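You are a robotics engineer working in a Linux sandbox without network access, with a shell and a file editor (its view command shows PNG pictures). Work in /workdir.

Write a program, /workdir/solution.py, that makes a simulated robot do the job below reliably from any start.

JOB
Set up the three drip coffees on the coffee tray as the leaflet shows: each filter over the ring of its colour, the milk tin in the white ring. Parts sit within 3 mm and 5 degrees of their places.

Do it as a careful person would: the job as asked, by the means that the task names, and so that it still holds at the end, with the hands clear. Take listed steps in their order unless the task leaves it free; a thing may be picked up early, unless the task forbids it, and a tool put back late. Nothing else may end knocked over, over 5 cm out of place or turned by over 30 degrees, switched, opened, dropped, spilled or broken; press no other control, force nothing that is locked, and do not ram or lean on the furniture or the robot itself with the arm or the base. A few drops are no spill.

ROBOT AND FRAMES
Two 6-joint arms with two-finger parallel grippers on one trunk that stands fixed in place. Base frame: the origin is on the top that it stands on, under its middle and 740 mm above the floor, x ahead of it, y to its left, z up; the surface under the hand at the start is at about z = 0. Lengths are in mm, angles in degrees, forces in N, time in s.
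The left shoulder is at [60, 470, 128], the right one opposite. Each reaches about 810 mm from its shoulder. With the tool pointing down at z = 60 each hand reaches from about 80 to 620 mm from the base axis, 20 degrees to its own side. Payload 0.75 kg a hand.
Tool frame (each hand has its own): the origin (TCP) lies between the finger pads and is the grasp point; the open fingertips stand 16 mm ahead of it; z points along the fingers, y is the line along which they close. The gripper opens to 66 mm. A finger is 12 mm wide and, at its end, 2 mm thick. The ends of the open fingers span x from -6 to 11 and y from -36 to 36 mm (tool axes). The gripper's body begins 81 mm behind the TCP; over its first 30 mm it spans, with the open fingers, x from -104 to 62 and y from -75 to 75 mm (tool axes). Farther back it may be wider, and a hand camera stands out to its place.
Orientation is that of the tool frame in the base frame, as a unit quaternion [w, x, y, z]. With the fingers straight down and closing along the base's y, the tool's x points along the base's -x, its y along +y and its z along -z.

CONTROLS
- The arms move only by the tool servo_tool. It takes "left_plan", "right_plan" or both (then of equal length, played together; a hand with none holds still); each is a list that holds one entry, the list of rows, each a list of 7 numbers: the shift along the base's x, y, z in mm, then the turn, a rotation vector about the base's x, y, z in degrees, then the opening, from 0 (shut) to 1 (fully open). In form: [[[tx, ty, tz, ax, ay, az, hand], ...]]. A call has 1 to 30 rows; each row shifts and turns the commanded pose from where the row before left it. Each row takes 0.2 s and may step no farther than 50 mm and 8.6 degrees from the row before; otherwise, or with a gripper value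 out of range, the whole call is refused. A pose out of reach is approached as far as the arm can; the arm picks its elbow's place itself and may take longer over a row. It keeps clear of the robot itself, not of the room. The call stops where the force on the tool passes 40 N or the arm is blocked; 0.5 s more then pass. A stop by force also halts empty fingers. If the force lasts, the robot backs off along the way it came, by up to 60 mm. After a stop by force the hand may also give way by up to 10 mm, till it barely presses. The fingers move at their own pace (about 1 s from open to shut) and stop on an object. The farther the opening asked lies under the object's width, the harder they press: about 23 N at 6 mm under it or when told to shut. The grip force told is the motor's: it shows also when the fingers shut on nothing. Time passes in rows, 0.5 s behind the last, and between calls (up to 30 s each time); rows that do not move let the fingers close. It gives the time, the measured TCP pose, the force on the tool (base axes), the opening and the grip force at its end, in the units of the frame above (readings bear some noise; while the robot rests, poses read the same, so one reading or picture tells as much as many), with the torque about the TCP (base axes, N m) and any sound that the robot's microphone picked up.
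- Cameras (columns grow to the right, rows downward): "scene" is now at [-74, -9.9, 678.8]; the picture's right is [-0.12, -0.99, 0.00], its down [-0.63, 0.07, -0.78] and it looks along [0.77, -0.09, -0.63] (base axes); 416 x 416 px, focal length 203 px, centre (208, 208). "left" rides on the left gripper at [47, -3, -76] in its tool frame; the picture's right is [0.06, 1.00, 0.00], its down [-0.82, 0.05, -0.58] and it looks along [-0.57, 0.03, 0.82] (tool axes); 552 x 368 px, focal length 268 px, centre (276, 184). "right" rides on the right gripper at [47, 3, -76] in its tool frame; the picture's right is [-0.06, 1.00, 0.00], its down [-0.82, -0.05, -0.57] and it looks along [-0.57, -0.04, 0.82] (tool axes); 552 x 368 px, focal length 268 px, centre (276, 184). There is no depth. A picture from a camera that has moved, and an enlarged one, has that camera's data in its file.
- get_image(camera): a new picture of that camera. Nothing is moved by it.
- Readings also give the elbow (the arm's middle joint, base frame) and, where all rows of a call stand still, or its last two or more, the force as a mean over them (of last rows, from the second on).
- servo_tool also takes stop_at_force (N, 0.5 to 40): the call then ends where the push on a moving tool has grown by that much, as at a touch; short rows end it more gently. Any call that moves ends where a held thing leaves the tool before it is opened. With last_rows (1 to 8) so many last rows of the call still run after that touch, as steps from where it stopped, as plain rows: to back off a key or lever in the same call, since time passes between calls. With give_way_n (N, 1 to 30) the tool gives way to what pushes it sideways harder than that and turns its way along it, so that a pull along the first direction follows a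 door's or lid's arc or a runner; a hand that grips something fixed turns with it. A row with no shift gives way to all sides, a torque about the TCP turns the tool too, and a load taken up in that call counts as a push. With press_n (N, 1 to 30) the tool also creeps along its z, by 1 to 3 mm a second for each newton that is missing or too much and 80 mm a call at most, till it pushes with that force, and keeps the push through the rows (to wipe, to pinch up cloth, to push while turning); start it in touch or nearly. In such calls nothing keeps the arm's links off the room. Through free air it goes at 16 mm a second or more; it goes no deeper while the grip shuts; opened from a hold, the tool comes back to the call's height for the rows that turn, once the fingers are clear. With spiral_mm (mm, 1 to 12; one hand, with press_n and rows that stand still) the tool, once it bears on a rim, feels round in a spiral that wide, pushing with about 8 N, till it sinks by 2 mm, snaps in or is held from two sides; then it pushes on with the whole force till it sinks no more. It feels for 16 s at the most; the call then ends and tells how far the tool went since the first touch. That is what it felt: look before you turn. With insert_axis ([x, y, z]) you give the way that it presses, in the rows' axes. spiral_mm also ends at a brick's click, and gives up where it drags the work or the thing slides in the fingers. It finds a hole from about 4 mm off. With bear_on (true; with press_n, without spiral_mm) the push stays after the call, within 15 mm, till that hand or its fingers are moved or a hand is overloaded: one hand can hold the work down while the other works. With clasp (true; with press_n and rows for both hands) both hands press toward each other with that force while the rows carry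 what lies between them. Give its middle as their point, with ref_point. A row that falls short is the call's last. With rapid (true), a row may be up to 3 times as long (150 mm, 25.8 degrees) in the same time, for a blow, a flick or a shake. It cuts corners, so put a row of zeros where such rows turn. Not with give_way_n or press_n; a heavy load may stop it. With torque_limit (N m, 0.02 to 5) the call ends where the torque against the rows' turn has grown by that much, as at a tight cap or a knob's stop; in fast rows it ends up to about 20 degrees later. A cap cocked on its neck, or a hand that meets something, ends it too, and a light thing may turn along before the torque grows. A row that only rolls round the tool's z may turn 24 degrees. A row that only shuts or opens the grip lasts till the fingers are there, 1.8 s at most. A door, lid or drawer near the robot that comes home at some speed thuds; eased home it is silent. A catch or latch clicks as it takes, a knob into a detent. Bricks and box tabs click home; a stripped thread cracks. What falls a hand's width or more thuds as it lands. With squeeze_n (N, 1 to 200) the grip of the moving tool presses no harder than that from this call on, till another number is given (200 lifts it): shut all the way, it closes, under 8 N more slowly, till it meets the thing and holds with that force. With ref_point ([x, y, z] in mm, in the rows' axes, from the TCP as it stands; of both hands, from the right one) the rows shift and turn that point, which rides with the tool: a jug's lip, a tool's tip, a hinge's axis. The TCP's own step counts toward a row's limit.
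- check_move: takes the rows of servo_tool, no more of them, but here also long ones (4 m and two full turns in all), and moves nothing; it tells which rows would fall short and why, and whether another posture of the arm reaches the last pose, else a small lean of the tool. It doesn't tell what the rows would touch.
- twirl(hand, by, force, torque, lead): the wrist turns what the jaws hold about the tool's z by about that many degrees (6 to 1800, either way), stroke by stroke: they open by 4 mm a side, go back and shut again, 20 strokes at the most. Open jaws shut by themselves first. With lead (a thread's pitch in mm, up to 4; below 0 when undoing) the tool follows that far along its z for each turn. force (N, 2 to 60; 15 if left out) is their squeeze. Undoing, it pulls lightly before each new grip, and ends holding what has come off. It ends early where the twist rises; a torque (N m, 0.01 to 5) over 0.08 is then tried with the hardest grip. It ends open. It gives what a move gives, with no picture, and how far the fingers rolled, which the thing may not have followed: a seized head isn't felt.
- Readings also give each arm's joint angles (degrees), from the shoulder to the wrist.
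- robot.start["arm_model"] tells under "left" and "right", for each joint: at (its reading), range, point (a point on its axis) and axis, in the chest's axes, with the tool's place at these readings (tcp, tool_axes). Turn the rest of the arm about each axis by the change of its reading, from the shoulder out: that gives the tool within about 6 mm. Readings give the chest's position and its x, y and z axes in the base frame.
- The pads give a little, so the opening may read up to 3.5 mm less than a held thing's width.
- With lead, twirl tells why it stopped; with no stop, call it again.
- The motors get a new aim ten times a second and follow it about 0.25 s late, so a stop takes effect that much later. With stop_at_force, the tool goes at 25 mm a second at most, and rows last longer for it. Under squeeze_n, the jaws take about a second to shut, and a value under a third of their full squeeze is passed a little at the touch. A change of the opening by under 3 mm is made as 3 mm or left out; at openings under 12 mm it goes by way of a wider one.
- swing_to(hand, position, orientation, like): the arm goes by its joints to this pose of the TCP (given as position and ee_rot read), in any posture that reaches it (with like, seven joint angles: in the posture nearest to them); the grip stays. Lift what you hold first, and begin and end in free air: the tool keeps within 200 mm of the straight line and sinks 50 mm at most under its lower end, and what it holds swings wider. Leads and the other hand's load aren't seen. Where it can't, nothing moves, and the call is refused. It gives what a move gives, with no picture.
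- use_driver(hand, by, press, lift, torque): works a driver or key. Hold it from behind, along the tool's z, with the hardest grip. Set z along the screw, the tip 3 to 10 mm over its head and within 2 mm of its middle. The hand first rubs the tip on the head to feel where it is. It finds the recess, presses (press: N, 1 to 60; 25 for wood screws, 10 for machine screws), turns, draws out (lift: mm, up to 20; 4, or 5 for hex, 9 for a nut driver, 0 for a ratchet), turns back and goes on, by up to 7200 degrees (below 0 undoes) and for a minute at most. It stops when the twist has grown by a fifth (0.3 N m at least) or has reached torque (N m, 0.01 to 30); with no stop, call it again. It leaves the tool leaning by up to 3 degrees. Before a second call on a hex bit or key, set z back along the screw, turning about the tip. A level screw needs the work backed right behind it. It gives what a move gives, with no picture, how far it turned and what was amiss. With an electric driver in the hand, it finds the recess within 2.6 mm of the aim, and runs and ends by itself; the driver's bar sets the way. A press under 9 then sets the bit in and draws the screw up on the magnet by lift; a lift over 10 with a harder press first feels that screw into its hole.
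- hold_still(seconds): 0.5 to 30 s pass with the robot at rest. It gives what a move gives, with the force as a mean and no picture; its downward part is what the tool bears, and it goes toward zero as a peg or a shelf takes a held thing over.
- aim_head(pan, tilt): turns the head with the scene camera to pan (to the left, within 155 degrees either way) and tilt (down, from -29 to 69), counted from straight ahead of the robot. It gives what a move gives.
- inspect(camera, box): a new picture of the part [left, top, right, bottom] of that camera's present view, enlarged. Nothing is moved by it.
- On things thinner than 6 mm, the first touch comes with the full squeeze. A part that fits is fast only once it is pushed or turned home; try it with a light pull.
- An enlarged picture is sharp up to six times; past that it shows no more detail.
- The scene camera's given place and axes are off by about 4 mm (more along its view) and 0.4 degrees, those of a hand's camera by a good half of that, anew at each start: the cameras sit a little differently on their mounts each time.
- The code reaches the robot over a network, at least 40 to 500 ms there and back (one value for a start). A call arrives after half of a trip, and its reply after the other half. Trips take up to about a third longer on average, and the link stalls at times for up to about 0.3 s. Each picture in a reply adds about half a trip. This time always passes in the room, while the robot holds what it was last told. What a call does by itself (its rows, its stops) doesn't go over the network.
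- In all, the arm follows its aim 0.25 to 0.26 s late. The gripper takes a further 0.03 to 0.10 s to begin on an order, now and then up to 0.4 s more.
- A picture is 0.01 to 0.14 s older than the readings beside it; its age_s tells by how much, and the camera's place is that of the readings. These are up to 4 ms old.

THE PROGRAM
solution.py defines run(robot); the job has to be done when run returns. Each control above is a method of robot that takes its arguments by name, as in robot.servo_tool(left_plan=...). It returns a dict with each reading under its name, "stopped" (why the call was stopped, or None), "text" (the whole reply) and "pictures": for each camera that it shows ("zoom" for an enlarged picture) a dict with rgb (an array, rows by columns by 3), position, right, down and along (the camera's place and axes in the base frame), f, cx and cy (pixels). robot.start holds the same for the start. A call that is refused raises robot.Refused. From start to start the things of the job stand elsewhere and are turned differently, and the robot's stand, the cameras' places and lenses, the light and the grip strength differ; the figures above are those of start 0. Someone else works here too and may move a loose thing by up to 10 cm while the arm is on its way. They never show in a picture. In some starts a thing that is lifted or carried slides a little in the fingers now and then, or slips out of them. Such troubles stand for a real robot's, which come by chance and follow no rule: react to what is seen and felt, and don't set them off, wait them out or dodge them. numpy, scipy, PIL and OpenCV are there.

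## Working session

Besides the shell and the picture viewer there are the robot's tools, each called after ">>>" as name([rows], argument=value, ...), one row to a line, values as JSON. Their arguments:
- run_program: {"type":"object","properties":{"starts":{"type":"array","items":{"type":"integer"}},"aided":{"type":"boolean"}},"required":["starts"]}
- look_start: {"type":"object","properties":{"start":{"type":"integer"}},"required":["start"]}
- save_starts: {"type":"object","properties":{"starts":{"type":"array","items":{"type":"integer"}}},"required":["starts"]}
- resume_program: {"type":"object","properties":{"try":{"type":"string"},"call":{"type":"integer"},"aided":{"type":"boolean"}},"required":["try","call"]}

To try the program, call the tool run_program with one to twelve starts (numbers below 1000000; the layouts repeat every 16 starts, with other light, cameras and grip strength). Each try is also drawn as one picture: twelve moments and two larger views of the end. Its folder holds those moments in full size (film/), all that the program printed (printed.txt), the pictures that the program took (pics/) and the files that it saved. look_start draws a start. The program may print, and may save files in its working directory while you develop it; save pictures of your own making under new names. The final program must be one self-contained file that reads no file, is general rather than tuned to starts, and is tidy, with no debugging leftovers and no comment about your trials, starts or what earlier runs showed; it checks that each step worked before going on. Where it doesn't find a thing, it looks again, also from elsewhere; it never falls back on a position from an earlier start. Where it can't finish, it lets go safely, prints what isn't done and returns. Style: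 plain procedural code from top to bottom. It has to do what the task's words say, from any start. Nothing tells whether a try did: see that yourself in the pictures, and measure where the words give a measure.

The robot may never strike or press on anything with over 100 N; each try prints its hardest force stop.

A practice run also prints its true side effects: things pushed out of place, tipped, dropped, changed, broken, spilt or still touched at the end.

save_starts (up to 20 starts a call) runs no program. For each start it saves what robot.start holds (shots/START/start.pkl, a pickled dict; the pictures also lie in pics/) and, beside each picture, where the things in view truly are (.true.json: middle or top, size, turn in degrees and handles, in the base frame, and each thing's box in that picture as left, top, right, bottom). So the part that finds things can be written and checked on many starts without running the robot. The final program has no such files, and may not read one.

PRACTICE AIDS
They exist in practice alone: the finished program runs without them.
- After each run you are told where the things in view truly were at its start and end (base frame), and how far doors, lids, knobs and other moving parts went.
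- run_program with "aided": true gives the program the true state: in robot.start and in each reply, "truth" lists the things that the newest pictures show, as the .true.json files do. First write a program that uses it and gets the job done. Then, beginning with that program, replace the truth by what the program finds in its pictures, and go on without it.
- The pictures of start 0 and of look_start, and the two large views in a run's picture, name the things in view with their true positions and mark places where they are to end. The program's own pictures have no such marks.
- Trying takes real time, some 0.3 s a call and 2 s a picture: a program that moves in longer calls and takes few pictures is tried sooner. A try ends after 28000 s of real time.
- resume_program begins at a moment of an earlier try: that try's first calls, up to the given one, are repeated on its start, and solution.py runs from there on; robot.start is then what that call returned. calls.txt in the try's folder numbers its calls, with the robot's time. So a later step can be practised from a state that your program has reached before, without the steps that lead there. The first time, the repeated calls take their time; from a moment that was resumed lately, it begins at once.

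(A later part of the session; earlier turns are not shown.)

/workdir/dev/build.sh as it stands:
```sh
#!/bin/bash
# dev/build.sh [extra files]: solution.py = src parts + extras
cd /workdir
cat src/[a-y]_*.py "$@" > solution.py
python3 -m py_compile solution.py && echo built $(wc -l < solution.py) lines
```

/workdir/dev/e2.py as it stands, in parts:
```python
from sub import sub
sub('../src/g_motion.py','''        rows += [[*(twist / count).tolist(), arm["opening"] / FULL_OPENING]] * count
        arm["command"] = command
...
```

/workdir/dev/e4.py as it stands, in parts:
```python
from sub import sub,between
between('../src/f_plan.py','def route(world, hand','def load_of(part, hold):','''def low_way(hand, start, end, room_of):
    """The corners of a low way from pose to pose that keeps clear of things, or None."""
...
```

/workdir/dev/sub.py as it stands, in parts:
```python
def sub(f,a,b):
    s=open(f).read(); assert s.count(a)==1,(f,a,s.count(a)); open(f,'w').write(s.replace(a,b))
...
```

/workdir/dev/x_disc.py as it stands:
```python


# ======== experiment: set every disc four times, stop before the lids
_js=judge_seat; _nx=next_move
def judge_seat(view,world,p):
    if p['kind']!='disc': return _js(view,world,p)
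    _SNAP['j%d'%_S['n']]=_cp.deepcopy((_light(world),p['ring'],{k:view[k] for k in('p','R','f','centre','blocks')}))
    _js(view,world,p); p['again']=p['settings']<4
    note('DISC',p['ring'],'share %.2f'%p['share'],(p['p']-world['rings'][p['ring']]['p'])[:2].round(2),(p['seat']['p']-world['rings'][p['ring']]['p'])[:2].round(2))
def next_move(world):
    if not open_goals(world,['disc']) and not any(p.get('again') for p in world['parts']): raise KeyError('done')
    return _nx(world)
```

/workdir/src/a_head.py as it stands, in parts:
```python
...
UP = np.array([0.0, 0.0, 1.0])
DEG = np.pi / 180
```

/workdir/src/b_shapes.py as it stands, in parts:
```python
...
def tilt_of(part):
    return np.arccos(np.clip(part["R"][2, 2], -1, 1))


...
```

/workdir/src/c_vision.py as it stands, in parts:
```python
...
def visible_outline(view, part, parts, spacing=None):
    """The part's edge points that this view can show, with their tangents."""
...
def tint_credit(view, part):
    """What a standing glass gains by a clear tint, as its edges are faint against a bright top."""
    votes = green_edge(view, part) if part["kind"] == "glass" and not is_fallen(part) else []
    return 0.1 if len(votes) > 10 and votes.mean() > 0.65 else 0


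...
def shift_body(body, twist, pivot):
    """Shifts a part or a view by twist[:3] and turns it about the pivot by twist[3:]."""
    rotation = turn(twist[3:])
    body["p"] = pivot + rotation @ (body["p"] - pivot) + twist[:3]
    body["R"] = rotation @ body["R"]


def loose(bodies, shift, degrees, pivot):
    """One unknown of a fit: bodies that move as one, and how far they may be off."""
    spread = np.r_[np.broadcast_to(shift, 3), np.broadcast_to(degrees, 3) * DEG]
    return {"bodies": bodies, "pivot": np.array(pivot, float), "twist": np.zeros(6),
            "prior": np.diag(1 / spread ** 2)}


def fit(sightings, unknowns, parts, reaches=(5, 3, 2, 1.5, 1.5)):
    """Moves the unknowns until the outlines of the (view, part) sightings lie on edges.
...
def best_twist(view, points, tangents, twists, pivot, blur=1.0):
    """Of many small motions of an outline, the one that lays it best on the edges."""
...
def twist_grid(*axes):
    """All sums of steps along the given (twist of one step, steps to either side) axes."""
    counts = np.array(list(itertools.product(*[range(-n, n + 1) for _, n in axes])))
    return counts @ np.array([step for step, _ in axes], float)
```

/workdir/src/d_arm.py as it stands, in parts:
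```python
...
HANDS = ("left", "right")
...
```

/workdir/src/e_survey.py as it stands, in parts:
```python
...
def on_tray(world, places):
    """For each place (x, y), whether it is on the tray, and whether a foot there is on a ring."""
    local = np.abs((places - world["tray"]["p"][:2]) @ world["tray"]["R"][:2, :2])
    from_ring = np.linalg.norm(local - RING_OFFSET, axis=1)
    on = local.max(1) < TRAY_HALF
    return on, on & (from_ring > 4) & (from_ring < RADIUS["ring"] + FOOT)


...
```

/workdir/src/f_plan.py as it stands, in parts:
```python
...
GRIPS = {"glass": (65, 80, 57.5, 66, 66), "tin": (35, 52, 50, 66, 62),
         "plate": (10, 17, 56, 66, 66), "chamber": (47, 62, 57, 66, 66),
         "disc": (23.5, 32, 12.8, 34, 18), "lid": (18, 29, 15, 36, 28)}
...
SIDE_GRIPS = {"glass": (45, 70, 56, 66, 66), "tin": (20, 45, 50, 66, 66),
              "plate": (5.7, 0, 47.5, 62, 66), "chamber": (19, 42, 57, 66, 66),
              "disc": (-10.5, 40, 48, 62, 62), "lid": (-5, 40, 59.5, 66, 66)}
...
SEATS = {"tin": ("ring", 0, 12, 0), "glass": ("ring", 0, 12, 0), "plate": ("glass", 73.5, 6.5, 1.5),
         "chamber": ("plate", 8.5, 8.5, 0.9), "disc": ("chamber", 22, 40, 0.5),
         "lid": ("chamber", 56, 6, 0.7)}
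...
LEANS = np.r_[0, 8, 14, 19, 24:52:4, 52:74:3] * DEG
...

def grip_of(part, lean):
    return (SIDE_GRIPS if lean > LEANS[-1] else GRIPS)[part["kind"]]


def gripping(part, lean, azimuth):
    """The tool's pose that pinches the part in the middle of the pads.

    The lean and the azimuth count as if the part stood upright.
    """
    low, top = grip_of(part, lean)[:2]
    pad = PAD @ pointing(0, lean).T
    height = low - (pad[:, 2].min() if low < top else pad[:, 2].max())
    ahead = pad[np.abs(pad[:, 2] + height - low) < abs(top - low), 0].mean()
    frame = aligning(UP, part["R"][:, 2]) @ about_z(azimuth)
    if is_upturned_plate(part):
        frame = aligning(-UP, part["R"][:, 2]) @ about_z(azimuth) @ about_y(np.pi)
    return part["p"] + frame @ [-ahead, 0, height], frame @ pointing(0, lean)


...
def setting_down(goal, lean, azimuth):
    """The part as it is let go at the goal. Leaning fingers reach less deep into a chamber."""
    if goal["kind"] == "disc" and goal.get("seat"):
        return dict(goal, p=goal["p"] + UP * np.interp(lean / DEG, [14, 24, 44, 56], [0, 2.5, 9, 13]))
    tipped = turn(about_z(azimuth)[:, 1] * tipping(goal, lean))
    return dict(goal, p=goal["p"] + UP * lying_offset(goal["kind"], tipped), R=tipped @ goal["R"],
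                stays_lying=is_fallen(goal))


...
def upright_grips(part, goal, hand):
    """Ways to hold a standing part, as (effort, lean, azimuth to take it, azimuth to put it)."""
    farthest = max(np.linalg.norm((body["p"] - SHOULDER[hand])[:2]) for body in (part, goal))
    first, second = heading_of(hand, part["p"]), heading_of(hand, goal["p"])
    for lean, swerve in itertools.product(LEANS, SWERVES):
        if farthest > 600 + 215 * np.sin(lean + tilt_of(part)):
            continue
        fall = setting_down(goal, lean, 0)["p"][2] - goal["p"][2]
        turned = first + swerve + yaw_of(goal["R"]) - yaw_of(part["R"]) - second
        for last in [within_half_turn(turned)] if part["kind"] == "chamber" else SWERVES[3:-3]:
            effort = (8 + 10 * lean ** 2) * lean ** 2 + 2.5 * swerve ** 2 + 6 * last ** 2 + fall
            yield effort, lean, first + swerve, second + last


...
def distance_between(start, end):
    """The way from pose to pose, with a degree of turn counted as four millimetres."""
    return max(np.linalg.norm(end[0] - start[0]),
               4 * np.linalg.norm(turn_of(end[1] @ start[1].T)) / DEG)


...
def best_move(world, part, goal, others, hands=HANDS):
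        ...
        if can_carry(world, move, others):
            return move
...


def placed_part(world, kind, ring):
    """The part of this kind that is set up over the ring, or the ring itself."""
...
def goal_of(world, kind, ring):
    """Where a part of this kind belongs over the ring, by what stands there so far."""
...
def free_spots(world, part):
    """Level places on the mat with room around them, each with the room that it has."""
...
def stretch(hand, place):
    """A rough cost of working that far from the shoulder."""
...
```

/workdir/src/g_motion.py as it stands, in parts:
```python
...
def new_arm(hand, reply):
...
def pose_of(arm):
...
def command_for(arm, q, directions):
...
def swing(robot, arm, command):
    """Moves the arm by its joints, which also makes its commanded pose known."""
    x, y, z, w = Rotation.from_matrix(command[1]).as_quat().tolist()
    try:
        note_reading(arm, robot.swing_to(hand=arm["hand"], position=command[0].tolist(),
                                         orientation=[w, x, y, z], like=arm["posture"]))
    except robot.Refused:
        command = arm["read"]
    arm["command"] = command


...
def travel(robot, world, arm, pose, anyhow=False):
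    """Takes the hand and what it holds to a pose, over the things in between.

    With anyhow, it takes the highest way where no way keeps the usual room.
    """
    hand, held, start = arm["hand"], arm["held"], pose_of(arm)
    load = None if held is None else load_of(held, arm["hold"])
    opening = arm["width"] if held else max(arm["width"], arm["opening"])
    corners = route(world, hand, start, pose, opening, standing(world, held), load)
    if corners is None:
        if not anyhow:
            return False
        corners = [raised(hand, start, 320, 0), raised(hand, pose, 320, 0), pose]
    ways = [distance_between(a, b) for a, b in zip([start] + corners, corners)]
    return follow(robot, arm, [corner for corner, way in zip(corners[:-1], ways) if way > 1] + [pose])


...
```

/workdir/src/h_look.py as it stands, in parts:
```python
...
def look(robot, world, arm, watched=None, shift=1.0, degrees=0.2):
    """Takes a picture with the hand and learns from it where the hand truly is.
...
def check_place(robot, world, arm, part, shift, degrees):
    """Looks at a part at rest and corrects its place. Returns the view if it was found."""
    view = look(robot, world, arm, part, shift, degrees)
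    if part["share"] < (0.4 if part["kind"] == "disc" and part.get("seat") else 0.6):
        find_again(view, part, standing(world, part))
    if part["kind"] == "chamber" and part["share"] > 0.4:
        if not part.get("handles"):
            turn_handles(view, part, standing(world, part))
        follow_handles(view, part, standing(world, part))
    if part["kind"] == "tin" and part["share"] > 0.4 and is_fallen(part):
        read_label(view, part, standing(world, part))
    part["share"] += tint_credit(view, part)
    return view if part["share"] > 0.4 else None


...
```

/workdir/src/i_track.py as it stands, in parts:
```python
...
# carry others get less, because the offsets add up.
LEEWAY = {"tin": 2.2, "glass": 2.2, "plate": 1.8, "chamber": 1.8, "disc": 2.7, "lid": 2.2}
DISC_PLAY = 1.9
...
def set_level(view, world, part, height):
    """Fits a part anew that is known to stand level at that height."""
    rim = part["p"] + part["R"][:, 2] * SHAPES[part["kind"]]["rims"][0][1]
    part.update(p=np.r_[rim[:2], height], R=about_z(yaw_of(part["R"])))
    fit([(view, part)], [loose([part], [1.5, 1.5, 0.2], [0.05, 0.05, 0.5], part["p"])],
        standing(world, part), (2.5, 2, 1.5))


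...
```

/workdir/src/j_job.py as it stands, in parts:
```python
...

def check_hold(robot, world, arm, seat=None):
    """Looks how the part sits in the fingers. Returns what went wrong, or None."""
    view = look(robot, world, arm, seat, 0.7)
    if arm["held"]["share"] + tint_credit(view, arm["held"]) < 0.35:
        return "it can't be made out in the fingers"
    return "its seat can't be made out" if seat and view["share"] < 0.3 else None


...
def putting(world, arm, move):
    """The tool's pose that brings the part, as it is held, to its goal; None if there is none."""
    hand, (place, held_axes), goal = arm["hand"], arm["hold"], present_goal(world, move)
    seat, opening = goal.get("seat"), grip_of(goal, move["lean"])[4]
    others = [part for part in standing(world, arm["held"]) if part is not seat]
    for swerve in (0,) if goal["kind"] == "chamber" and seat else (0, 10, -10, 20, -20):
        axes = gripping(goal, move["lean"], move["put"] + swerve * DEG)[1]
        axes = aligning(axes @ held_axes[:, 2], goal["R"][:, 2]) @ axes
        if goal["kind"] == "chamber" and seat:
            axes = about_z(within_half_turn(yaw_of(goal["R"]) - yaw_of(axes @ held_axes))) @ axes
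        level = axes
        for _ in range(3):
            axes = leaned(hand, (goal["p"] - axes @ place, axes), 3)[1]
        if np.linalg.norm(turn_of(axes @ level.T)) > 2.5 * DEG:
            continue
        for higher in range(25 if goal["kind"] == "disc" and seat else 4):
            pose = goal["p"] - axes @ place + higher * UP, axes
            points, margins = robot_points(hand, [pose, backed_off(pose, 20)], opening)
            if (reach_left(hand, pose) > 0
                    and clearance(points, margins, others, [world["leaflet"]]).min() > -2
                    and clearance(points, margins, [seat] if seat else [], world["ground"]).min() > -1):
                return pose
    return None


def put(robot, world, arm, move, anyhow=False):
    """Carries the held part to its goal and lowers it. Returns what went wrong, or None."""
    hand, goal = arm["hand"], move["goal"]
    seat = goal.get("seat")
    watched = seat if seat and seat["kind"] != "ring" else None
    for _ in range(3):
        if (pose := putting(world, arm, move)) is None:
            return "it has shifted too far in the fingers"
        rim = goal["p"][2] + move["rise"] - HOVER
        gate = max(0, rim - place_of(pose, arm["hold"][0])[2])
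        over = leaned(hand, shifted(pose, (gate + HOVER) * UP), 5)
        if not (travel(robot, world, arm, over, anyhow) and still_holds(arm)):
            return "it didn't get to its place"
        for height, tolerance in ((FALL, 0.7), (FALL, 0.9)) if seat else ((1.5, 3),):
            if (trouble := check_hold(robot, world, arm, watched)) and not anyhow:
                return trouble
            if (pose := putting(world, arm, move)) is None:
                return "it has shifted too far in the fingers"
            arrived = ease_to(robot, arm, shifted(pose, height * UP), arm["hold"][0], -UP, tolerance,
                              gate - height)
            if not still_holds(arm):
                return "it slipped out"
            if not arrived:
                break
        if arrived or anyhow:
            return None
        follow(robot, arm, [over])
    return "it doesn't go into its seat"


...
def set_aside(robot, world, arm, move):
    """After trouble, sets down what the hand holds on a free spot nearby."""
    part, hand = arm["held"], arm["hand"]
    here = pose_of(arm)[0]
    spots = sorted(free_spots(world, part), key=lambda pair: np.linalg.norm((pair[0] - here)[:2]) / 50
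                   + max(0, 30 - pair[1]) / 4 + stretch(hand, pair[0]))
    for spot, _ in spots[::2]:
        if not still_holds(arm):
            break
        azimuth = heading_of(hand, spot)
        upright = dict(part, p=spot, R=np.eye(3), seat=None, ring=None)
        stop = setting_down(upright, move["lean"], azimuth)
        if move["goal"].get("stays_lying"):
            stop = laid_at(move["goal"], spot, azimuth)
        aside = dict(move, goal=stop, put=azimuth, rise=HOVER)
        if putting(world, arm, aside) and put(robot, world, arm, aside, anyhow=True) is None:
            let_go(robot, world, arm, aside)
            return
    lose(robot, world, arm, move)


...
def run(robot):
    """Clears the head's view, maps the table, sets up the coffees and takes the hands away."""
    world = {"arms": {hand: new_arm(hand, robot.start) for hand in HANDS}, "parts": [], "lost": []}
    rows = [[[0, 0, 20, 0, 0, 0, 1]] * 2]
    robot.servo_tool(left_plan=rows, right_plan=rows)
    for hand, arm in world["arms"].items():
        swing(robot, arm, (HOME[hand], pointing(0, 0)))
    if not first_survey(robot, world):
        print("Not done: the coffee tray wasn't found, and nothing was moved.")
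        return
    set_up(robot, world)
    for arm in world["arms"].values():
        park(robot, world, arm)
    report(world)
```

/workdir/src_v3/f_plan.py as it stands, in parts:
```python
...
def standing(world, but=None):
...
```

```bash
cd /workdir/dev; cat > e1.py <<'E'
from sub import *
F='../src/f_plan.py'; G='../src/g_motion.py'; I='../src/i_track.py'; J='../src/j_job.py'
sub(F,'''"disc": ("chamber", 22, 40, 0.5),''','''"disc": ("chamber", 22, 40, 0.9),''')
sub(F,'''def grip_of(part, lean):
    return (SIDE_GRIPS if lean > LEANS[-1] else GRIPS)[part["kind"]]
''','''def is_in_chamber(part):
    return part["kind"] == "disc" and part.get("seat") is not None


def too_deep(disc, lean):
    """By how much a disc lies too deep in its chamber for fingers that lean so much."""
    lowest = SEATS["disc"][1] + np.interp(lean / DEG, [14, 24, 44, 56], [0, 2.5, 9, 13])
    return max(0, disc["seat"]["p"][2] + lowest - disc["p"][2])


def grip_of(part, lean):
    low, top, width, wide, narrow = (SIDE_GRIPS if lean > LEANS[-1] else GRIPS)[part["kind"]]
    if is_in_chamber(part):
        low, wide = low + too_deep(part, lean), narrow + 4
    return low, top, width, wide, narrow
''')
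sub(F,'''    """The part as it is let go at the goal. Leaning fingers reach less deep into a chamber."""
    if goal["kind"] == "disc" and goal.get("seat"):
        return dict(goal, p=goal["p"] + UP * np.interp(lean / DEG, [14, 24, 44, 56], [0, 2.5, 9, 13]))
''','''    """The part as it is let go at the goal."""
    if is_in_chamber(goal):
        return dict(goal, p=goal["p"] + UP * too_deep(goal, lean))
''')
sub(F,'''        if farthest > 600 + 215 * np.sin(lean + tilt_of(part)):
            continue
''','''        low, top = grip_of(part, lean)[:2]
        if farthest > 600 + 215 * np.sin(lean + tilt_of(part)) or top - low < 4:
            continue
''')
sub(G,'''        command = arm["read"]
    arm["command"] = command
''','''        command = command_for(arm, arm["q"], arm["directions"])
    arm["command"] = command


def check_command(robot, arm):
    """Gives the command anew if the arm isn't near it: letting go under a load shifts it."""
    if distance_between(command_for(arm, arm["q"], arm["directions"]), arm["command"]) > 6:
        swing(robot, arm, arm["command"])
''')
sub(G,'''    hand, held, start = arm["hand"], arm["held"], pose_of(arm)
    load =''','''    hand, held = arm["hand"], arm["held"]
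    if held is None:
        check_command(robot, arm)
    start = pose_of(arm)
    load =''')
sub(I,'''"disc": 2.7,''','''"disc": 2.1,''')
sub(I,'''    fit([(view, part)], [loose([part], [1.5, 1.5, 0.2], [0.05, 0.05, 0.5], part["p"])],
        standing(world, part), (2.5, 2, 1.5))
''','''    others = standing(world, part)
    points, tangents = visible_outline(view, part, others, 1.0)
    if len(points) > 10:
        twists = twist_grid(*[(0.3 * way, 10) for way in np.eye(6)[:2]])
        shift_body(part, best_twist(view, points, tangents, twists, part["p"], 0.8)[0], part["p"])
    fit([(view, part)], [loose([part], [1.5, 1.5, 0.2], [0.05, 0.05, 0.5], part["p"])], others,
        (2, 1.5, 1.5))
''')
sub(J,'''def check_hold(robot, world, arm, seat=None):
    """Looks how the part sits in the fingers. Returns what went wrong, or None."""
    view = look(robot, world, arm, seat, 0.7)
    if arm["held"]["share"] + tint_credit(view, arm["held"]) < 0.35:
        return "it can't be made out in the fingers"
    return "its seat can't be made out" if seat and view["share"] < 0.3 else None
''','''def check_hold(robot, world, arm, goal=None):
    """Looks at the part in the fingers, and at its goal. Returns what went wrong, or None."""
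    seat = goal and goal.get("seat")
    view = look(robot, world, arm, seat if seat and seat["kind"] != "ring" else None, 0.7)
    if arm["held"]["share"] + tint_credit(view, arm["held"]) < 0.35:
        return "it can't be made out in the fingers"
    tray_moved = view["share"] < 0.3 or any(ring.get("doubted") for ring in world["rings"].values())
    if goal and on_tray(world, goal["p"][None, :2])[0][0] and tray_moved:
        return "its place can't be made out"
    return None
''')
sub(J,'''    watched = seat if seat and seat["kind"] != "ring" else None
''','')
sub(J,'check_hold(robot, world, arm, watched)','check_hold(robot, world, arm, goal)')
sub(J,'''        for higher in range(25 if goal["kind"] == "disc" and seat else 4):''','''        for higher in range(25 if is_in_chamber(goal) else 4):''')
sub('../src/h_look.py','''(0.4 if part["kind"] == "disc" and part.get("seat") else 0.6)''','''(0.4 if is_in_chamber(part) else 0.6)''')
sub(J,'''    """After trouble, sets down what the hand holds on a free spot nearby."""
    part, hand = arm["held"], arm["hand"]
    here = pose_of(arm)[0]
    spots = sorted(free_spots(world, part), key=lambda pair: np.linalg.norm((pair[0] - here)[:2]) / 50
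                   + max(0, 30 - pair[1]) / 4 + stretch(hand, pair[0]))
''','''    """After trouble, sets down what the hand holds on a free spot nearby, well clear of the tray."""
    part, hand = arm["held"], arm["hand"]
    here, tray = pose_of(arm)[0], world["tray"]["p"]
    spots = sorted(free_spots(world, part), key=lambda pair: np.linalg.norm((pair[0] - here)[:2]) / 50
                   + max(0, 30 - pair[1]) / 4 + stretch(hand, pair[0])
                   + max(0, 240 - np.linalg.norm(pair[0] - tray)) / 20)
''')
sub(J,'''    world = {"arms": {hand: new_arm(hand, robot.start) for hand in HANDS}, "parts": [], "lost": []}
    rows = [[[0, 0, 20, 0, 0, 0, 1]] * 2]
    robot.servo_tool(left_plan=rows, right_plan=rows)
''','''    rows = [[[0, 0, 20, 0, 0, 0, 1]] * 2]
    reply = robot.servo_tool(left_plan=rows, right_plan=rows)
    world = {"arms": {hand: new_arm(hand, reply) for hand in HANDS}, "parts": [], "lost": []}
''')
E
python e1.py && cat > t97.py <<'E'
from lib import *
for run in ('030_start162','030_start132','030_start110','030_start161','030_start137','030_start168'):
  L,S,H=pickle.load(open(f'/workdir/runs/{run}/log.pkl','rb'))
  print(run,[k for k in L[1][2] if 'position' in k])
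  for key in [k for k in S if str(k)[0]=='j']:
    world,ring,view=S[key]; part=placed_part(world,'disc',ring); goal=goal_of(world,'disc',ring)
    m=best_move(world,part,goal,standing(world,part))
    print('  ',ring,m and (m['hand'],round(m['lean']/DEG),round(m['cost']),np.round(grip_of(part,m['lean']),1)))
E
OMP_NUM_THREADS=1 python t97.py; grep -n "seat" ../src/*.py | grep -n "is_in_chamber\|\"seat\"\] =" 
```

```text
030_start162 ['left_position', 'right_position', 'chest position']
   teal ('right', 28, 13, array([26.8, 32. , 12.8, 22. , 18. ]))
   gold ('left', 24, 4, array([26.2, 32. , 12.8, 22. , 18. ]))
   red ('right', 14, 2, array([23.5, 32. , 12.8, 22. , 18. ]))
030_start132 ['left_position', 'right_position', 'chest position']
   teal ('right', 28, 7, array([27. , 32. , 12.8, 22. , 18. ]))
   gold ('right', 28, 6, array([26.5, 32. , 12.8, 22. , 18. ]))
   red ('right', 14, 1, array([23.6, 32. , 12.8, 22. , 18. ]))
030_start110 ['left_position', 'right_position', 'chest position']
   teal ('right', 28, 14, array([26.7, 32. , 12.8, 22. , 18. ]))
   gold ('left', 24, 5, array([25.7, 32. , 12.8, 22. , 18. ]))
   red ('right', 14, 2, array([23.6, 32. , 12.8, 22. , 18. ]))
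030_start161 ['left_position', 'right_position', 'chest position']
   teal ('right', 19, 3, array([24.5, 32. , 12.8, 22. , 18. ]))
   gold ('right', 14, 2, array([23.5, 32. , 12.8, 22. , 18. ]))
   red ('right', 0, 0, array([23.5, 32. , 12.8, 22. , 18. ]))
030_start137 ['left_position', 'right_position', 'chest position']
   teal ('right', 28, 11, array([26.8, 32. , 12.8, 22. , 18. ]))
   gold ('left', 24, 4, array([25.8, 32. , 12.8, 22. , 18. ]))
   red ('right', 14, 1, array([23.5, 32. , 12.8, 22. , 18. ]))
030_start168 ['left_position', 'right_position', 'chest position']
   teal ('right', 28, 13, array([27.1, 32. , 12.8, 22. , 18. ]))
   gold ('left', 24, 4, array([26.1, 32. , 12.8, 22. , 18. ]))
   red ('right', 14, 2, array([23.6, 32. , 12.8, 22. , 18. ]))
```

```bash
cd /workdir; dev/build.sh dev/x_log.py dev/x_disc.py
```

```text
built 2653 lines
```

>>> run_program(starts=[109,110,132,161,162,168], aided=true)

```text
start 109: the program ran to its end; ended at 1073 s after 738 calls; force stops 0; side effects: none; picture: runs/031_start109/film.png
truly, at the start (base frame, mm): coffee tray middle [482.0, -70.0, 21.0], turned 90.0 degrees; small drip glass middle [390.0, -495.0, 44.0], turned 121.0 degrees; red drip plate middle [502.0, -327.0, 17.0], turned 90.0 degrees; red filter chamber middle [397.0, 89.0, 39.0], turned 180.0 degrees; coffee press disc middle [502.0, -229.0, 24.0], turned 90.0 degrees; red filter lid middle [672.0, 108.0, 20.0], turned 158.0 degrees; small drip glass middle [412.0, -371.0, 48.0], turned 163.0 degrees; gold drip plate middle [668.0, -38.0, 15.0], turned -159.0 degrees; gold filter chamber middle [371.0, -247.0, 39.0], turned 26.0 degrees; coffee press disc middle [609.0, -352.0, 24.0], turned -178.0 degrees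; gold filter lid middle [647.0, -442.0, 23.0], turned 26.0 degrees; small drip glass middle [606.0, 282.0, 48.0], turned 122.0 degrees; teal drip plate middle [671.0, -205.0, 14.0], turned -174.0 degrees; teal filter chamber middle [491.0, -481.0, 37.0], turned 172.0 degrees; coffee press disc middle [558.0, 178.0, 24.0], turned -38.0 degrees; teal filter lid middle [415.0, 198.0, 23.0], turned -179.0 degrees
truly, at the end (base frame, mm): coffee tray middle [482.0, -70.0, 21.0], turned 90.0 degrees; small drip glass middle [534.0, -122.0, 62.0], turned 160.0 degrees; red drip plate middle [430.0, -123.0, 105.0], turned 115.0 degrees; red filter chamber middle [429.0, -123.0, 135.0], turned -89.0 degrees; coffee press disc middle [535.0, -122.0, 142.0], turned 85.0 degrees; red filter lid middle [672.0, 108.0, 20.0], turned 158.0 degrees; small drip glass middle [430.0, -122.0, 62.0], turned -170.0 degrees; gold drip plate middle [430.0, -17.0, 105.0], turned -159.0 degrees; gold filter chamber middle [430.0, -17.0, 135.0], turned 90.0 degrees; coffee press disc middle [430.0, -123.0, 142.0], turned -146.0 degrees; gold filter lid middle [647.0, -442.0, 23.0], turned 26.0 degrees; small drip glass middle [430.0, -18.0, 62.0], turned 89.0 degrees; teal drip plate middle [533.0, -123.0, 105.0], turned -162.0 degrees; teal filter chamber middle [534.0, -123.0, 135.0], turned -90.0 degrees; coffee press disc middle [431.0, -16.0, 142.0], turned -58.0 degrees; teal filter lid middle [446.0, -257.0, 23.0], turned 152.0 degrees
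Traceback (most recent call last):
  File "solution.py", line 2637, in run
    try: _o['run'](_Rec(robot))
         ~~~~~~~~~^^^^^^^^^^^^^
  File "solution.py", line 2567, in run
    set_up(robot, world)
    ~~~~~~^^^^^^^^^^^^^^
  File "solution.py", line 2530, in set_up
    move = next_move(world)
  File "solution.py", line 2652, in next_move
    if not open_goals(world,['disc']) and not any(p.get('again') for p in world['parts']): raise KeyError('done')
                                                                                           ^^^^^^^^^^^^^^^^^^^^^^
KeyError: 'done'

start 110: the program ran to its end; ended at 1331 s after 864 calls; force stops 0; side effects: none; picture: runs/031_start110/film.png
truly, at the start (base frame, mm): coffee tray middle [487.0, -26.0, 21.0], turned 89.0 degrees; small drip glass middle [357.0, -396.0, 48.0], turned -137.0 degrees; red drip plate middle [503.0, -284.0, 17.0], turned 89.0 degrees; red filter chamber middle [405.0, 134.0, 39.0], turned 179.0 degrees; coffee press disc middle [677.0, -88.0, 22.0], turned -30.0 degrees; red filter lid middle [655.0, 41.0, 23.0], turned 22.0 degrees; small drip glass middle [408.0, -281.0, 48.0], turned 15.0 degrees; gold drip plate middle [510.0, 132.0, 17.0], turned 89.0 degrees; gold filter chamber middle [400.0, -184.0, 39.0], turned 179.0 degrees; coffee press disc middle [644.0, -333.0, 24.0], turned -139.0 degrees; gold filter lid middle [633.0, -427.0, 23.0], turned 44.0 degrees; small drip glass middle [372.0, 244.0, 48.0], turned -173.0 degrees; teal drip plate middle [610.0, -187.0, 17.0], turned 89.0 degrees; teal filter chamber middle [512.0, -450.0, 31.0], turned -45.0 degrees; coffee press disc middle [609.0, 307.0, 24.0], turned 172.0 degrees; teal filter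 lid middle [511.0, 230.0, 23.0], turned 89.0 degrees
truly, at the end (base frame, mm): coffee tray middle [487.0, -26.0, 21.0], turned 89.0 degrees; red drip plate middle [434.0, -79.0, 105.0], turned 114.0 degrees; red filter chamber middle [434.0, -80.0, 135.0], turned 89.0 degrees; red filter lid middle [655.0, 41.0, 23.0], turned 22.0 degrees; small drip glass middle [435.0, -78.0, 62.0], turned 34.0 degrees; gold drip plate middle [436.0, 25.0, 105.0], turned 72.0 degrees; gold filter chamber middle [437.0, 26.0, 135.0], turned -92.0 degrees; gold filter lid middle [633.0, -427.0, 23.0], turned 44.0 degrees; small drip glass middle [436.0, 26.0, 62.0], turned 173.0 degrees; teal drip plate middle [539.0, -80.0, 105.0], turned 101.0 degrees; teal filter chamber middle [540.0, -81.0, 135.0], turned -91.0 degrees; teal filter lid middle [522.0, -178.0, 23.0], turned 57.0 degrees; small milk tin middle [540.0, 25.0, 48.0], turned -132.0 degrees; orange t-shirt middle [312.0, 507.0, 31.0], its own corners (two of the hem, then the upper outer ends) [[317.0, 429.0, 1.0], [309.0, 501.0, 1.0], [411.0, 557.0, 1.0], [236.0, 453.0, 1.0]], the middle of its top edge [336.0, 592.0, 5.0], 20% lying open
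The tin: it slipped out.
The glass: it isn't where it was.
The disc: it slipped out.
The disc: it isn't where it was.
Not done: there is no disc at the teal ring; there is no lid at the teal ring; there is no lid at the gold ring; there is no lid at the red ring.

start 132: the program ran to its end; ended at 1209 s after 714 calls; force stops 0; side effects: none; picture: runs/031_start132/film.png
truly, at the start (base frame, mm): coffee tray middle [482.0, -70.0, 21.0], turned 90.0 degrees; small drip glass middle [403.0, -458.0, 48.0], turned 119.0 degrees; red drip plate middle [502.0, -327.0, 17.0], turned 90.0 degrees; red filter chamber middle [397.0, 89.0, 39.0], turned 180.0 degrees; coffee press disc middle [486.0, -236.0, 24.0], turned -82.0 degrees; red filter lid middle [658.0, 106.0, 23.0], turned -149.0 degrees; small drip glass middle [361.0, -358.0, 48.0], turned 120.0 degrees; gold drip plate middle [502.0, 89.0, 17.0], turned 90.0 degrees; gold filter chamber middle [397.0, -229.0, 39.0], turned 180.0 degrees; coffee press disc middle [607.0, -327.0, 24.0], turned 90.0 degrees; small drip glass middle [346.0, 192.0, 48.0], turned 60.0 degrees; teal drip plate middle [667.0, -202.0, 15.0], turned -26.0 degrees; teal filter chamber middle [518.0, -483.0, 36.0], turned -115.0 degrees; coffee press disc middle [672.0, 222.0, 22.0], turned 165.0 degrees; teal filter lid middle [502.0, 187.0, 23.0], turned 90.0 degrees; small milk tin middle [371.0, 305.0, 34.0], turned -22.0 degrees
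truly, at the end (base frame, mm): coffee tray middle [482.0, -70.0, 21.0], turned 90.0 degrees; small drip glass middle [534.0, -121.0, 62.0], turned 154.0 degrees; red drip plate middle [430.0, -122.0, 105.0], turned 114.0 degrees; red filter chamber middle [430.0, -123.0, 135.0], turned 89.0 degrees; red filter lid middle [658.0, 106.0, 23.0], turned -149.0 degrees; small drip glass middle [430.0, -122.0, 62.0], turned 144.0 degrees; gold drip plate middle [431.0, -18.0, 105.0], turned 78.0 degrees; gold filter chamber middle [431.0, -18.0, 135.0], turned -90.0 degrees; coffee press disc middle [430.0, -122.0, 142.0], turned 118.0 degrees; gold filter lid middle [645.0, -487.0, 19.0], turned -9.0 degrees; small drip glass middle [430.0, -19.0, 62.0], turned 51.0 degrees; teal drip plate middle [535.0, -122.0, 105.0], turned -12.0 degrees; teal filter chamber middle [536.0, -123.0, 135.0], turned -90.0 degrees; coffee press disc middle [430.0, -18.0, 142.0], turned 132.0 degrees; teal filter lid middle [573.0, -239.0, 23.0], turned 52.0 degrees; small milk tin middle [534.0, -19.0, 48.0], turned -25.0 degrees
Traceback (most recent call last):
  File "solution.py", line 2637, in run
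    try: _o['run'](_Rec(robot))
         ~~~~~~~~~^^^^^^^^^^^^^
  File "solution.py", line 2567, in run
    set_up(robot, world)
    ~~~~~~^^^^^^^^^^^^^^
  File "solution.py", line 2530, in set_up
    move = next_move(world)
  File "solution.py", line 2652, in next_move
    if not open_goals(world,['disc']) and not any(p.get('again') for p in world['parts']): raise KeyError('done')
                                                                                           ^^^^^^^^^^^^^^^^^^^^^^
KeyError: 'done'

start 161: the program ran to its end; ended at 1168 s after 795 calls; force stops 0; side effects: none; picture: runs/031_start161/film.png
truly, at the start (base frame, mm): coffee tray middle [482.0, -120.0, 21.0], turned 90.0 degrees; small drip glass middle [407.0, -514.0, 48.0], turned -143.0 degrees; red drip plate middle [505.0, -387.0, 17.0], turned -174.0 degrees; red filter chamber middle [397.0, 39.0, 39.0], turned 180.0 degrees; coffee press disc middle [532.0, -284.0, 24.0], turned -9.0 degrees; red filter lid middle [669.0, -38.0, 21.0], turned 145.0 degrees; small drip glass middle [355.0, -391.0, 48.0], turned -126.0 degrees; gold drip plate middle [502.0, 39.0, 17.0], turned 90.0 degrees; gold filter chamber middle [401.0, -299.0, 39.0], turned -6.0 degrees; coffee press disc middle [628.0, -412.0, 24.0], turned -177.0 degrees; gold filter lid middle [613.0, -547.0, 15.0], turned 148.0 degrees; small drip glass middle [604.0, 231.0, 48.0], turned -70.0 degrees; teal drip plate middle [667.0, -211.0, 15.0], turned 45.0 degrees; teal filter chamber middle [502.0, -475.0, 39.0], turned 180.0 degrees; coffee press disc middle [319.0, 170.0, 20.0], turned 58.0 degrees; teal filter lid middle [593.0, 135.0, 23.0], turned 179.0 degrees
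truly, at the end (base frame, mm): coffee tray middle [482.0, -120.0, 21.0], turned 90.0 degrees; small drip glass middle [534.0, -172.0, 62.0], turned -100.0 degrees; red drip plate middle [430.0, -174.0, 105.0], turned 165.0 degrees; red filter chamber middle [430.0, -173.0, 135.0], turned 89.0 degrees; red filter lid middle [428.0, -433.0, 23.0], turned 86.0 degrees; small drip glass middle [430.0, -172.0, 62.0], turned -102.0 degrees; gold drip plate middle [429.0, -69.0, 105.0], turned 71.0 degrees; gold filter chamber middle [430.0, -68.0, 135.0], turned 90.0 degrees; coffee press disc middle [430.0, -173.0, 142.0], turned -142.0 degrees; gold filter lid middle [613.0, -547.0, 15.0], turned 148.0 degrees; small drip glass middle [431.0, -68.0, 62.0], turned -101.0 degrees; teal drip plate middle [533.0, -173.0, 105.0], turned 52.0 degrees; teal filter chamber middle [534.0, -172.0, 135.0], turned -90.0 degrees; coffee press disc middle [534.0, -172.0, 142.0], turned 28.0 degrees; teal filter lid middle [607.0, -325.0, 23.0], turned 108.0 degrees; small milk tin middle [534.0, -69.0, 48.0], turned -105.0 degrees
The disc: it slipped out.
Traceback (most recent call last):
  File "solution.py", line 2637, in run
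    try: _o['run'](_Rec(robot))
         ~~~~~~~~~^^^^^^^^^^^^^
  File "solution.py", line 2567, in run
    set_up(robot, world)
    ~~~~~~^^^^^^^^^^^^^^
  File "solution.py", line 2530, in set_up
    move = next_move(world)
  File "solution.py", line 2652, in next_move
    if not open_goals(world,['disc']) and not any(p.get('again') for p in world['parts']): raise KeyError('done')
                                                                                           ^^^^^^^^^^^^^^^^^^^^^^
KeyError: 'done'

start 162: the program ran to its end; ended at 1026 s after 693 calls; force stops 0; side effects: none; picture: runs/031_start162/film.png
truly, at the start (base frame, mm): coffee tray middle [482.0, -20.0, 21.0], turned 90.0 degrees; small drip glass middle [376.0, -445.0, 40.0], turned 10.0 degrees; red drip plate middle [502.0, -277.0, 17.0], turned 90.0 degrees; red filter chamber middle [391.0, 130.0, 39.0], turned 2.0 degrees; coffee press disc middle [483.0, -183.0, 24.0], turned 155.0 degrees; red filter lid middle [670.0, -22.0, 21.0], turned 14.0 degrees; small drip glass middle [390.0, -322.0, 48.0], turned 105.0 degrees; gold drip plate middle [502.0, 139.0, 17.0], turned 90.0 degrees; gold filter chamber middle [397.0, -179.0, 39.0], turned 180.0 degrees; coffee press disc middle [617.0, -308.0, 24.0], turned -168.0 degrees; gold filter lid middle [622.0, -446.0, 15.0], turned -81.0 degrees; small drip glass middle [364.0, 251.0, 48.0], turned -65.0 degrees; teal drip plate middle [635.0, -201.0, 17.0], turned 119.0 degrees; teal filter chamber middle [513.0, -440.0, 35.0], turned 72.0 degrees; coffee press disc middle [578.0, 293.0, 24.0], turned -59.0 degrees; teal filter lid middle [502.0, 237.0, 23.0], turned 90.0 degrees
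truly, at the end (base frame, mm): coffee tray middle [482.0, -20.0, 21.0], turned 90.0 degrees; small drip glass middle [535.0, -71.0, 62.0], turned 48.0 degrees; red drip plate middle [430.0, -73.0, 105.0], turned 113.0 degrees; red filter chamber middle [429.0, -73.0, 135.0], turned -90.0 degrees; coffee press disc middle [534.0, -72.0, 142.0], turned 168.0 degrees; red filter lid middle [553.0, -174.0, 23.0], turned 32.0 degrees; small drip glass middle [431.0, -71.0, 62.0], turned 128.0 degrees; gold drip plate middle [430.0, 32.0, 105.0], turned 69.0 degrees; gold filter chamber middle [431.0, 31.0, 135.0], turned -91.0 degrees; coffee press disc middle [430.0, -72.0, 142.0], turned -136.0 degrees; gold filter lid middle [622.0, -447.0, 15.0], turned -81.0 degrees; small drip glass middle [430.0, 32.0, 62.0], turned -79.0 degrees; teal drip plate middle [534.0, -71.0, 105.0], turned 133.0 degrees; teal filter chamber middle [535.0, -72.0, 135.0], turned 89.0 degrees; coffee press disc middle [432.0, 31.0, 142.0], turned -91.0 degrees; teal filter lid middle [552.0, -370.0, 23.0], turned -11.0 degrees
Traceback (most recent call last):
  File "solution.py", line 2637, in run
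    try: _o['run'](_Rec(robot))
         ~~~~~~~~~^^^^^^^^^^^^^
  File "solution.py", line 2567, in run
    set_up(robot, world)
    ~~~~~~^^^^^^^^^^^^^^
  File "solution.py", line 2530, in set_up
    move = next_move(world)
  File "solution.py", line 2652, in next_move
    if not open_goals(world,['disc']) and not any(p.get('again') for p in world['parts']): raise KeyError('done')
                                                                                           ^^^^^^^^^^^^^^^^^^^^^^
KeyError: 'done'

start 168: the program ran to its end; ended at 1278 s after 713 calls; force stops 0; side effects: none; picture: runs/031_start168/film.png
truly, at the start (base frame, mm): coffee tray middle [482.0, -20.0, 21.0], turned 90.0 degrees; small drip glass middle [380.0, -435.0, 45.0], turned -63.0 degrees; red drip plate middle [502.0, -277.0, 17.0], turned 90.0 degrees; red filter chamber middle [397.0, 139.0, 39.0], turned 180.0 degrees; coffee press disc middle [536.0, -166.0, 24.0], turned 173.0 degrees; red filter lid middle [661.0, -23.0, 23.0], turned 41.0 degrees; small drip glass middle [401.0, -321.0, 48.0], turned -81.0 degrees; gold drip plate middle [502.0, 139.0, 17.0], turned 90.0 degrees; gold filter chamber middle [397.0, -179.0, 39.0], turned 180.0 degrees; coffee press disc middle [607.0, -277.0, 24.0], turned 90.0 degrees; gold filter lid middle [617.0, -415.0, 23.0], turned 132.0 degrees; small drip glass middle [549.0, 373.0, 48.0], turned -161.0 degrees; teal drip plate middle [671.0, -159.0, 14.0], turned -152.0 degrees; teal filter chamber middle [492.0, -450.0, 31.0], turned -93.0 degrees; coffee press disc middle [655.0, 300.0, 24.0], turned 138.0 degrees; teal filter lid middle [502.0, 237.0, 23.0], turned 90.0 degrees
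truly, at the end (base frame, mm): coffee tray middle [482.0, -20.0, 21.0], turned 90.0 degrees; small drip glass middle [533.0, -72.0, 62.0], turned -32.0 degrees; red drip plate middle [428.0, -72.0, 105.0], turned 114.0 degrees; red filter chamber middle [429.0, -72.0, 135.0], turned 90.0 degrees; coffee press disc middle [534.0, -72.0, 142.0], turned 178.0 degrees; red filter lid middle [374.0, -242.0, 23.0], turned 9.0 degrees; small drip glass middle [430.0, -72.0, 62.0], turned -57.0 degrees; gold drip plate middle [430.0, 31.0, 105.0], turned 69.0 degrees; gold filter chamber middle [430.0, 30.0, 135.0], turned -92.0 degrees; coffee press disc middle [429.0, -71.0, 142.0], turned 120.0 degrees; gold filter lid middle [617.0, -415.0, 23.0], turned 132.0 degrees; small drip glass middle [430.0, 32.0, 62.0], turned 160.0 degrees; teal drip plate middle [533.0, -72.0, 105.0], turned -140.0 degrees; teal filter chamber middle [534.0, -71.0, 135.0], turned -90.0 degrees; coffee press disc middle [431.0, 30.0, 142.0], turned 105.0 degrees; teal filter lid middle [536.0, -370.0, 23.0], turned 34.0 degrees
Traceback (most recent call last):
  File "solution.py", line 2637, in run
    try: _o['run'](_Rec(robot))
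         ~~~~~~~~~^^^^^^^^^^^^^
  File "solution.py", line 2567, in run
    set_up(robot, world)
    ~~~~~~^^^^^^^^^^^^^^
  File "solution.py", line 2530, in set_up
    move = next_move(world)
  File "solution.py", line 2652, in next_move
    if not open_goals(world,['disc']) and not any(p.get('again') for p in world['parts']): raise KeyError('done')
                                                                                           ^^^^^^^^^^^^^^^^^^^^^^
KeyError: 'done'
```

```bash
cd /workdir/dev; grep -E "[0-9] [A-Z]{4}" ../runs/031_start110/notes.txt | awk '$1>450' | cut -c1-200 | grep -v "REDO off" | tail -n 50; for r in 109 132 161 162 168; do echo == $r; grep -E "[0-9] (TROUBLE|EASE|AGAIN|DOUBT|STOP|REFUS|FORGET|ASIDE)" ../runs/031_start$r/notes.txt | cut -c1-150; grep -c swing_to ../runs/031_start$r/calls.txt; done
```

```text
451 MOVE t739 disc: [ 645. -328.    8.] -> teal right lean 32 take 0 put 0 cost 9
490 DISC teal share 0.91 [ 0.  -0.1] [ 0.2 -0.2]
490 MOVE t794 disc: [537. -76. 127.] -> teal right lean 28 take 0 put 0 cost 13
501 STOPPED servo_tool stopped in row 9 (right hand): the held thing left the tool; the commanded pose is now the measured one
502 FORGET disc: [536.6 -76.2 126.7]
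504 TROUBLE it slipped out
504 RESURVEY
539 FOUND []
539 FOUND [('disc:', [323.0, 140.0, 18.0], [-0.84, 0.0, -0.55], 0.66)]
541 AGAIN disc: 0.45>0.45 [0. 0. 0.] [0. 0. 0.]
541 MOVE t863 disc: [335. 139.  26.] -> [446. 225.  30.] left lean 152 take 247 put 130 cost 58
544 AGAIN disc: 0.00>0.00 [0. 0. 0.] [0. 0. 0.]
544 FORGET disc: [335.5 139.2  26.3]
544 TROUBLE it isn't where it was
544 RESURVEY
580 FOUND []
580 FOUND [('disc:', [350.0, 44.0, 22.0], [-0.86, -0.12, -0.49], 0.68)]
582 AGAIN disc: 0.47>0.47 [0. 0. 0.] [0. 0. 0.]
582 MOVE t932 disc: [601. 311.   8.] -> gold left lean 24 take 0 put 0 cost 4
616 DISC gold share 0.88 [-0.3  0.3] [-0.9  1.6]
616 MOVE t998 disc: [432.  28. 127.] -> gold left lean 24 take 0 put 0 cost 5
643 DISC gold share 0.95 [0.1 0.4] [-0.9  1.3]
643 MOVE t1027 disc: [433.  28. 127.] -> gold left lean 24 take 0 put 0 cost 5
671 DISC gold share 0.90 [0.8 0.1] [ 0.  -0.3]
671 MOVE t1056 disc: [433.  28. 127.] -> gold left lean 24 take 0 put 0 cost 5
703 DISC gold share 0.89 [0.8 0.6] [ 0.  -0.1]
703 MOVE t1090 disc: [ 556. -374.    8.] -> red right lean 14 take 0 put 0 cost 1
737 DISC red share 0.83 [-0.2 -0.3] [-0.9  0.6]
737 MOVE t1143 disc: [432. -76. 127.] -> red right lean 14 take 0 put 0 cost 1
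765 DISC red share 0.92 [0.7 0.9] [-1.   0.2]
765 MOVE t1173 disc: [433. -75. 127.] -> red right lean 14 take 0 put 0 cost 2
796 DISC red share 0.84 [ 0.6 -0. ] [-0.8  0.2]
796 MOVE t1205 disc: [433. -76. 127.] -> red right lean 14 take 0 put 0 cost 2
826 DISC red share 0.85 [-0.7 -0.8] [0.6 0.6]
826 FORGET disc: [365.1  47.1  29.9]
826 RESURVEY
861 FOUND []
861 FOUND [('disc:', [323.0, 115.0, 18.0], [-0.84, -0.0, -0.55], 0.56)]
863 AGAIN disc: 0.51>0.51 [0. 0. 0.] [0. 0. 0.]
== 109
2
== 132
2
== 161
150 AGAIN glass: 0.59>0.59 [0. 0. 0.] [0. 0. 0.]
361 STOPPED servo_tool stopped in row 11 (right hand): the held thing left the tool; the commanded pose is now the measured one
362 FORGET disc: [ 533.3 -282.5  134.6]
364 TROUBLE it slipped out
3
== 162
141 AGAIN glass: 0.57>0.57 [0. 0. 0.] [0. 0. 0.]
2
== 168
2
```

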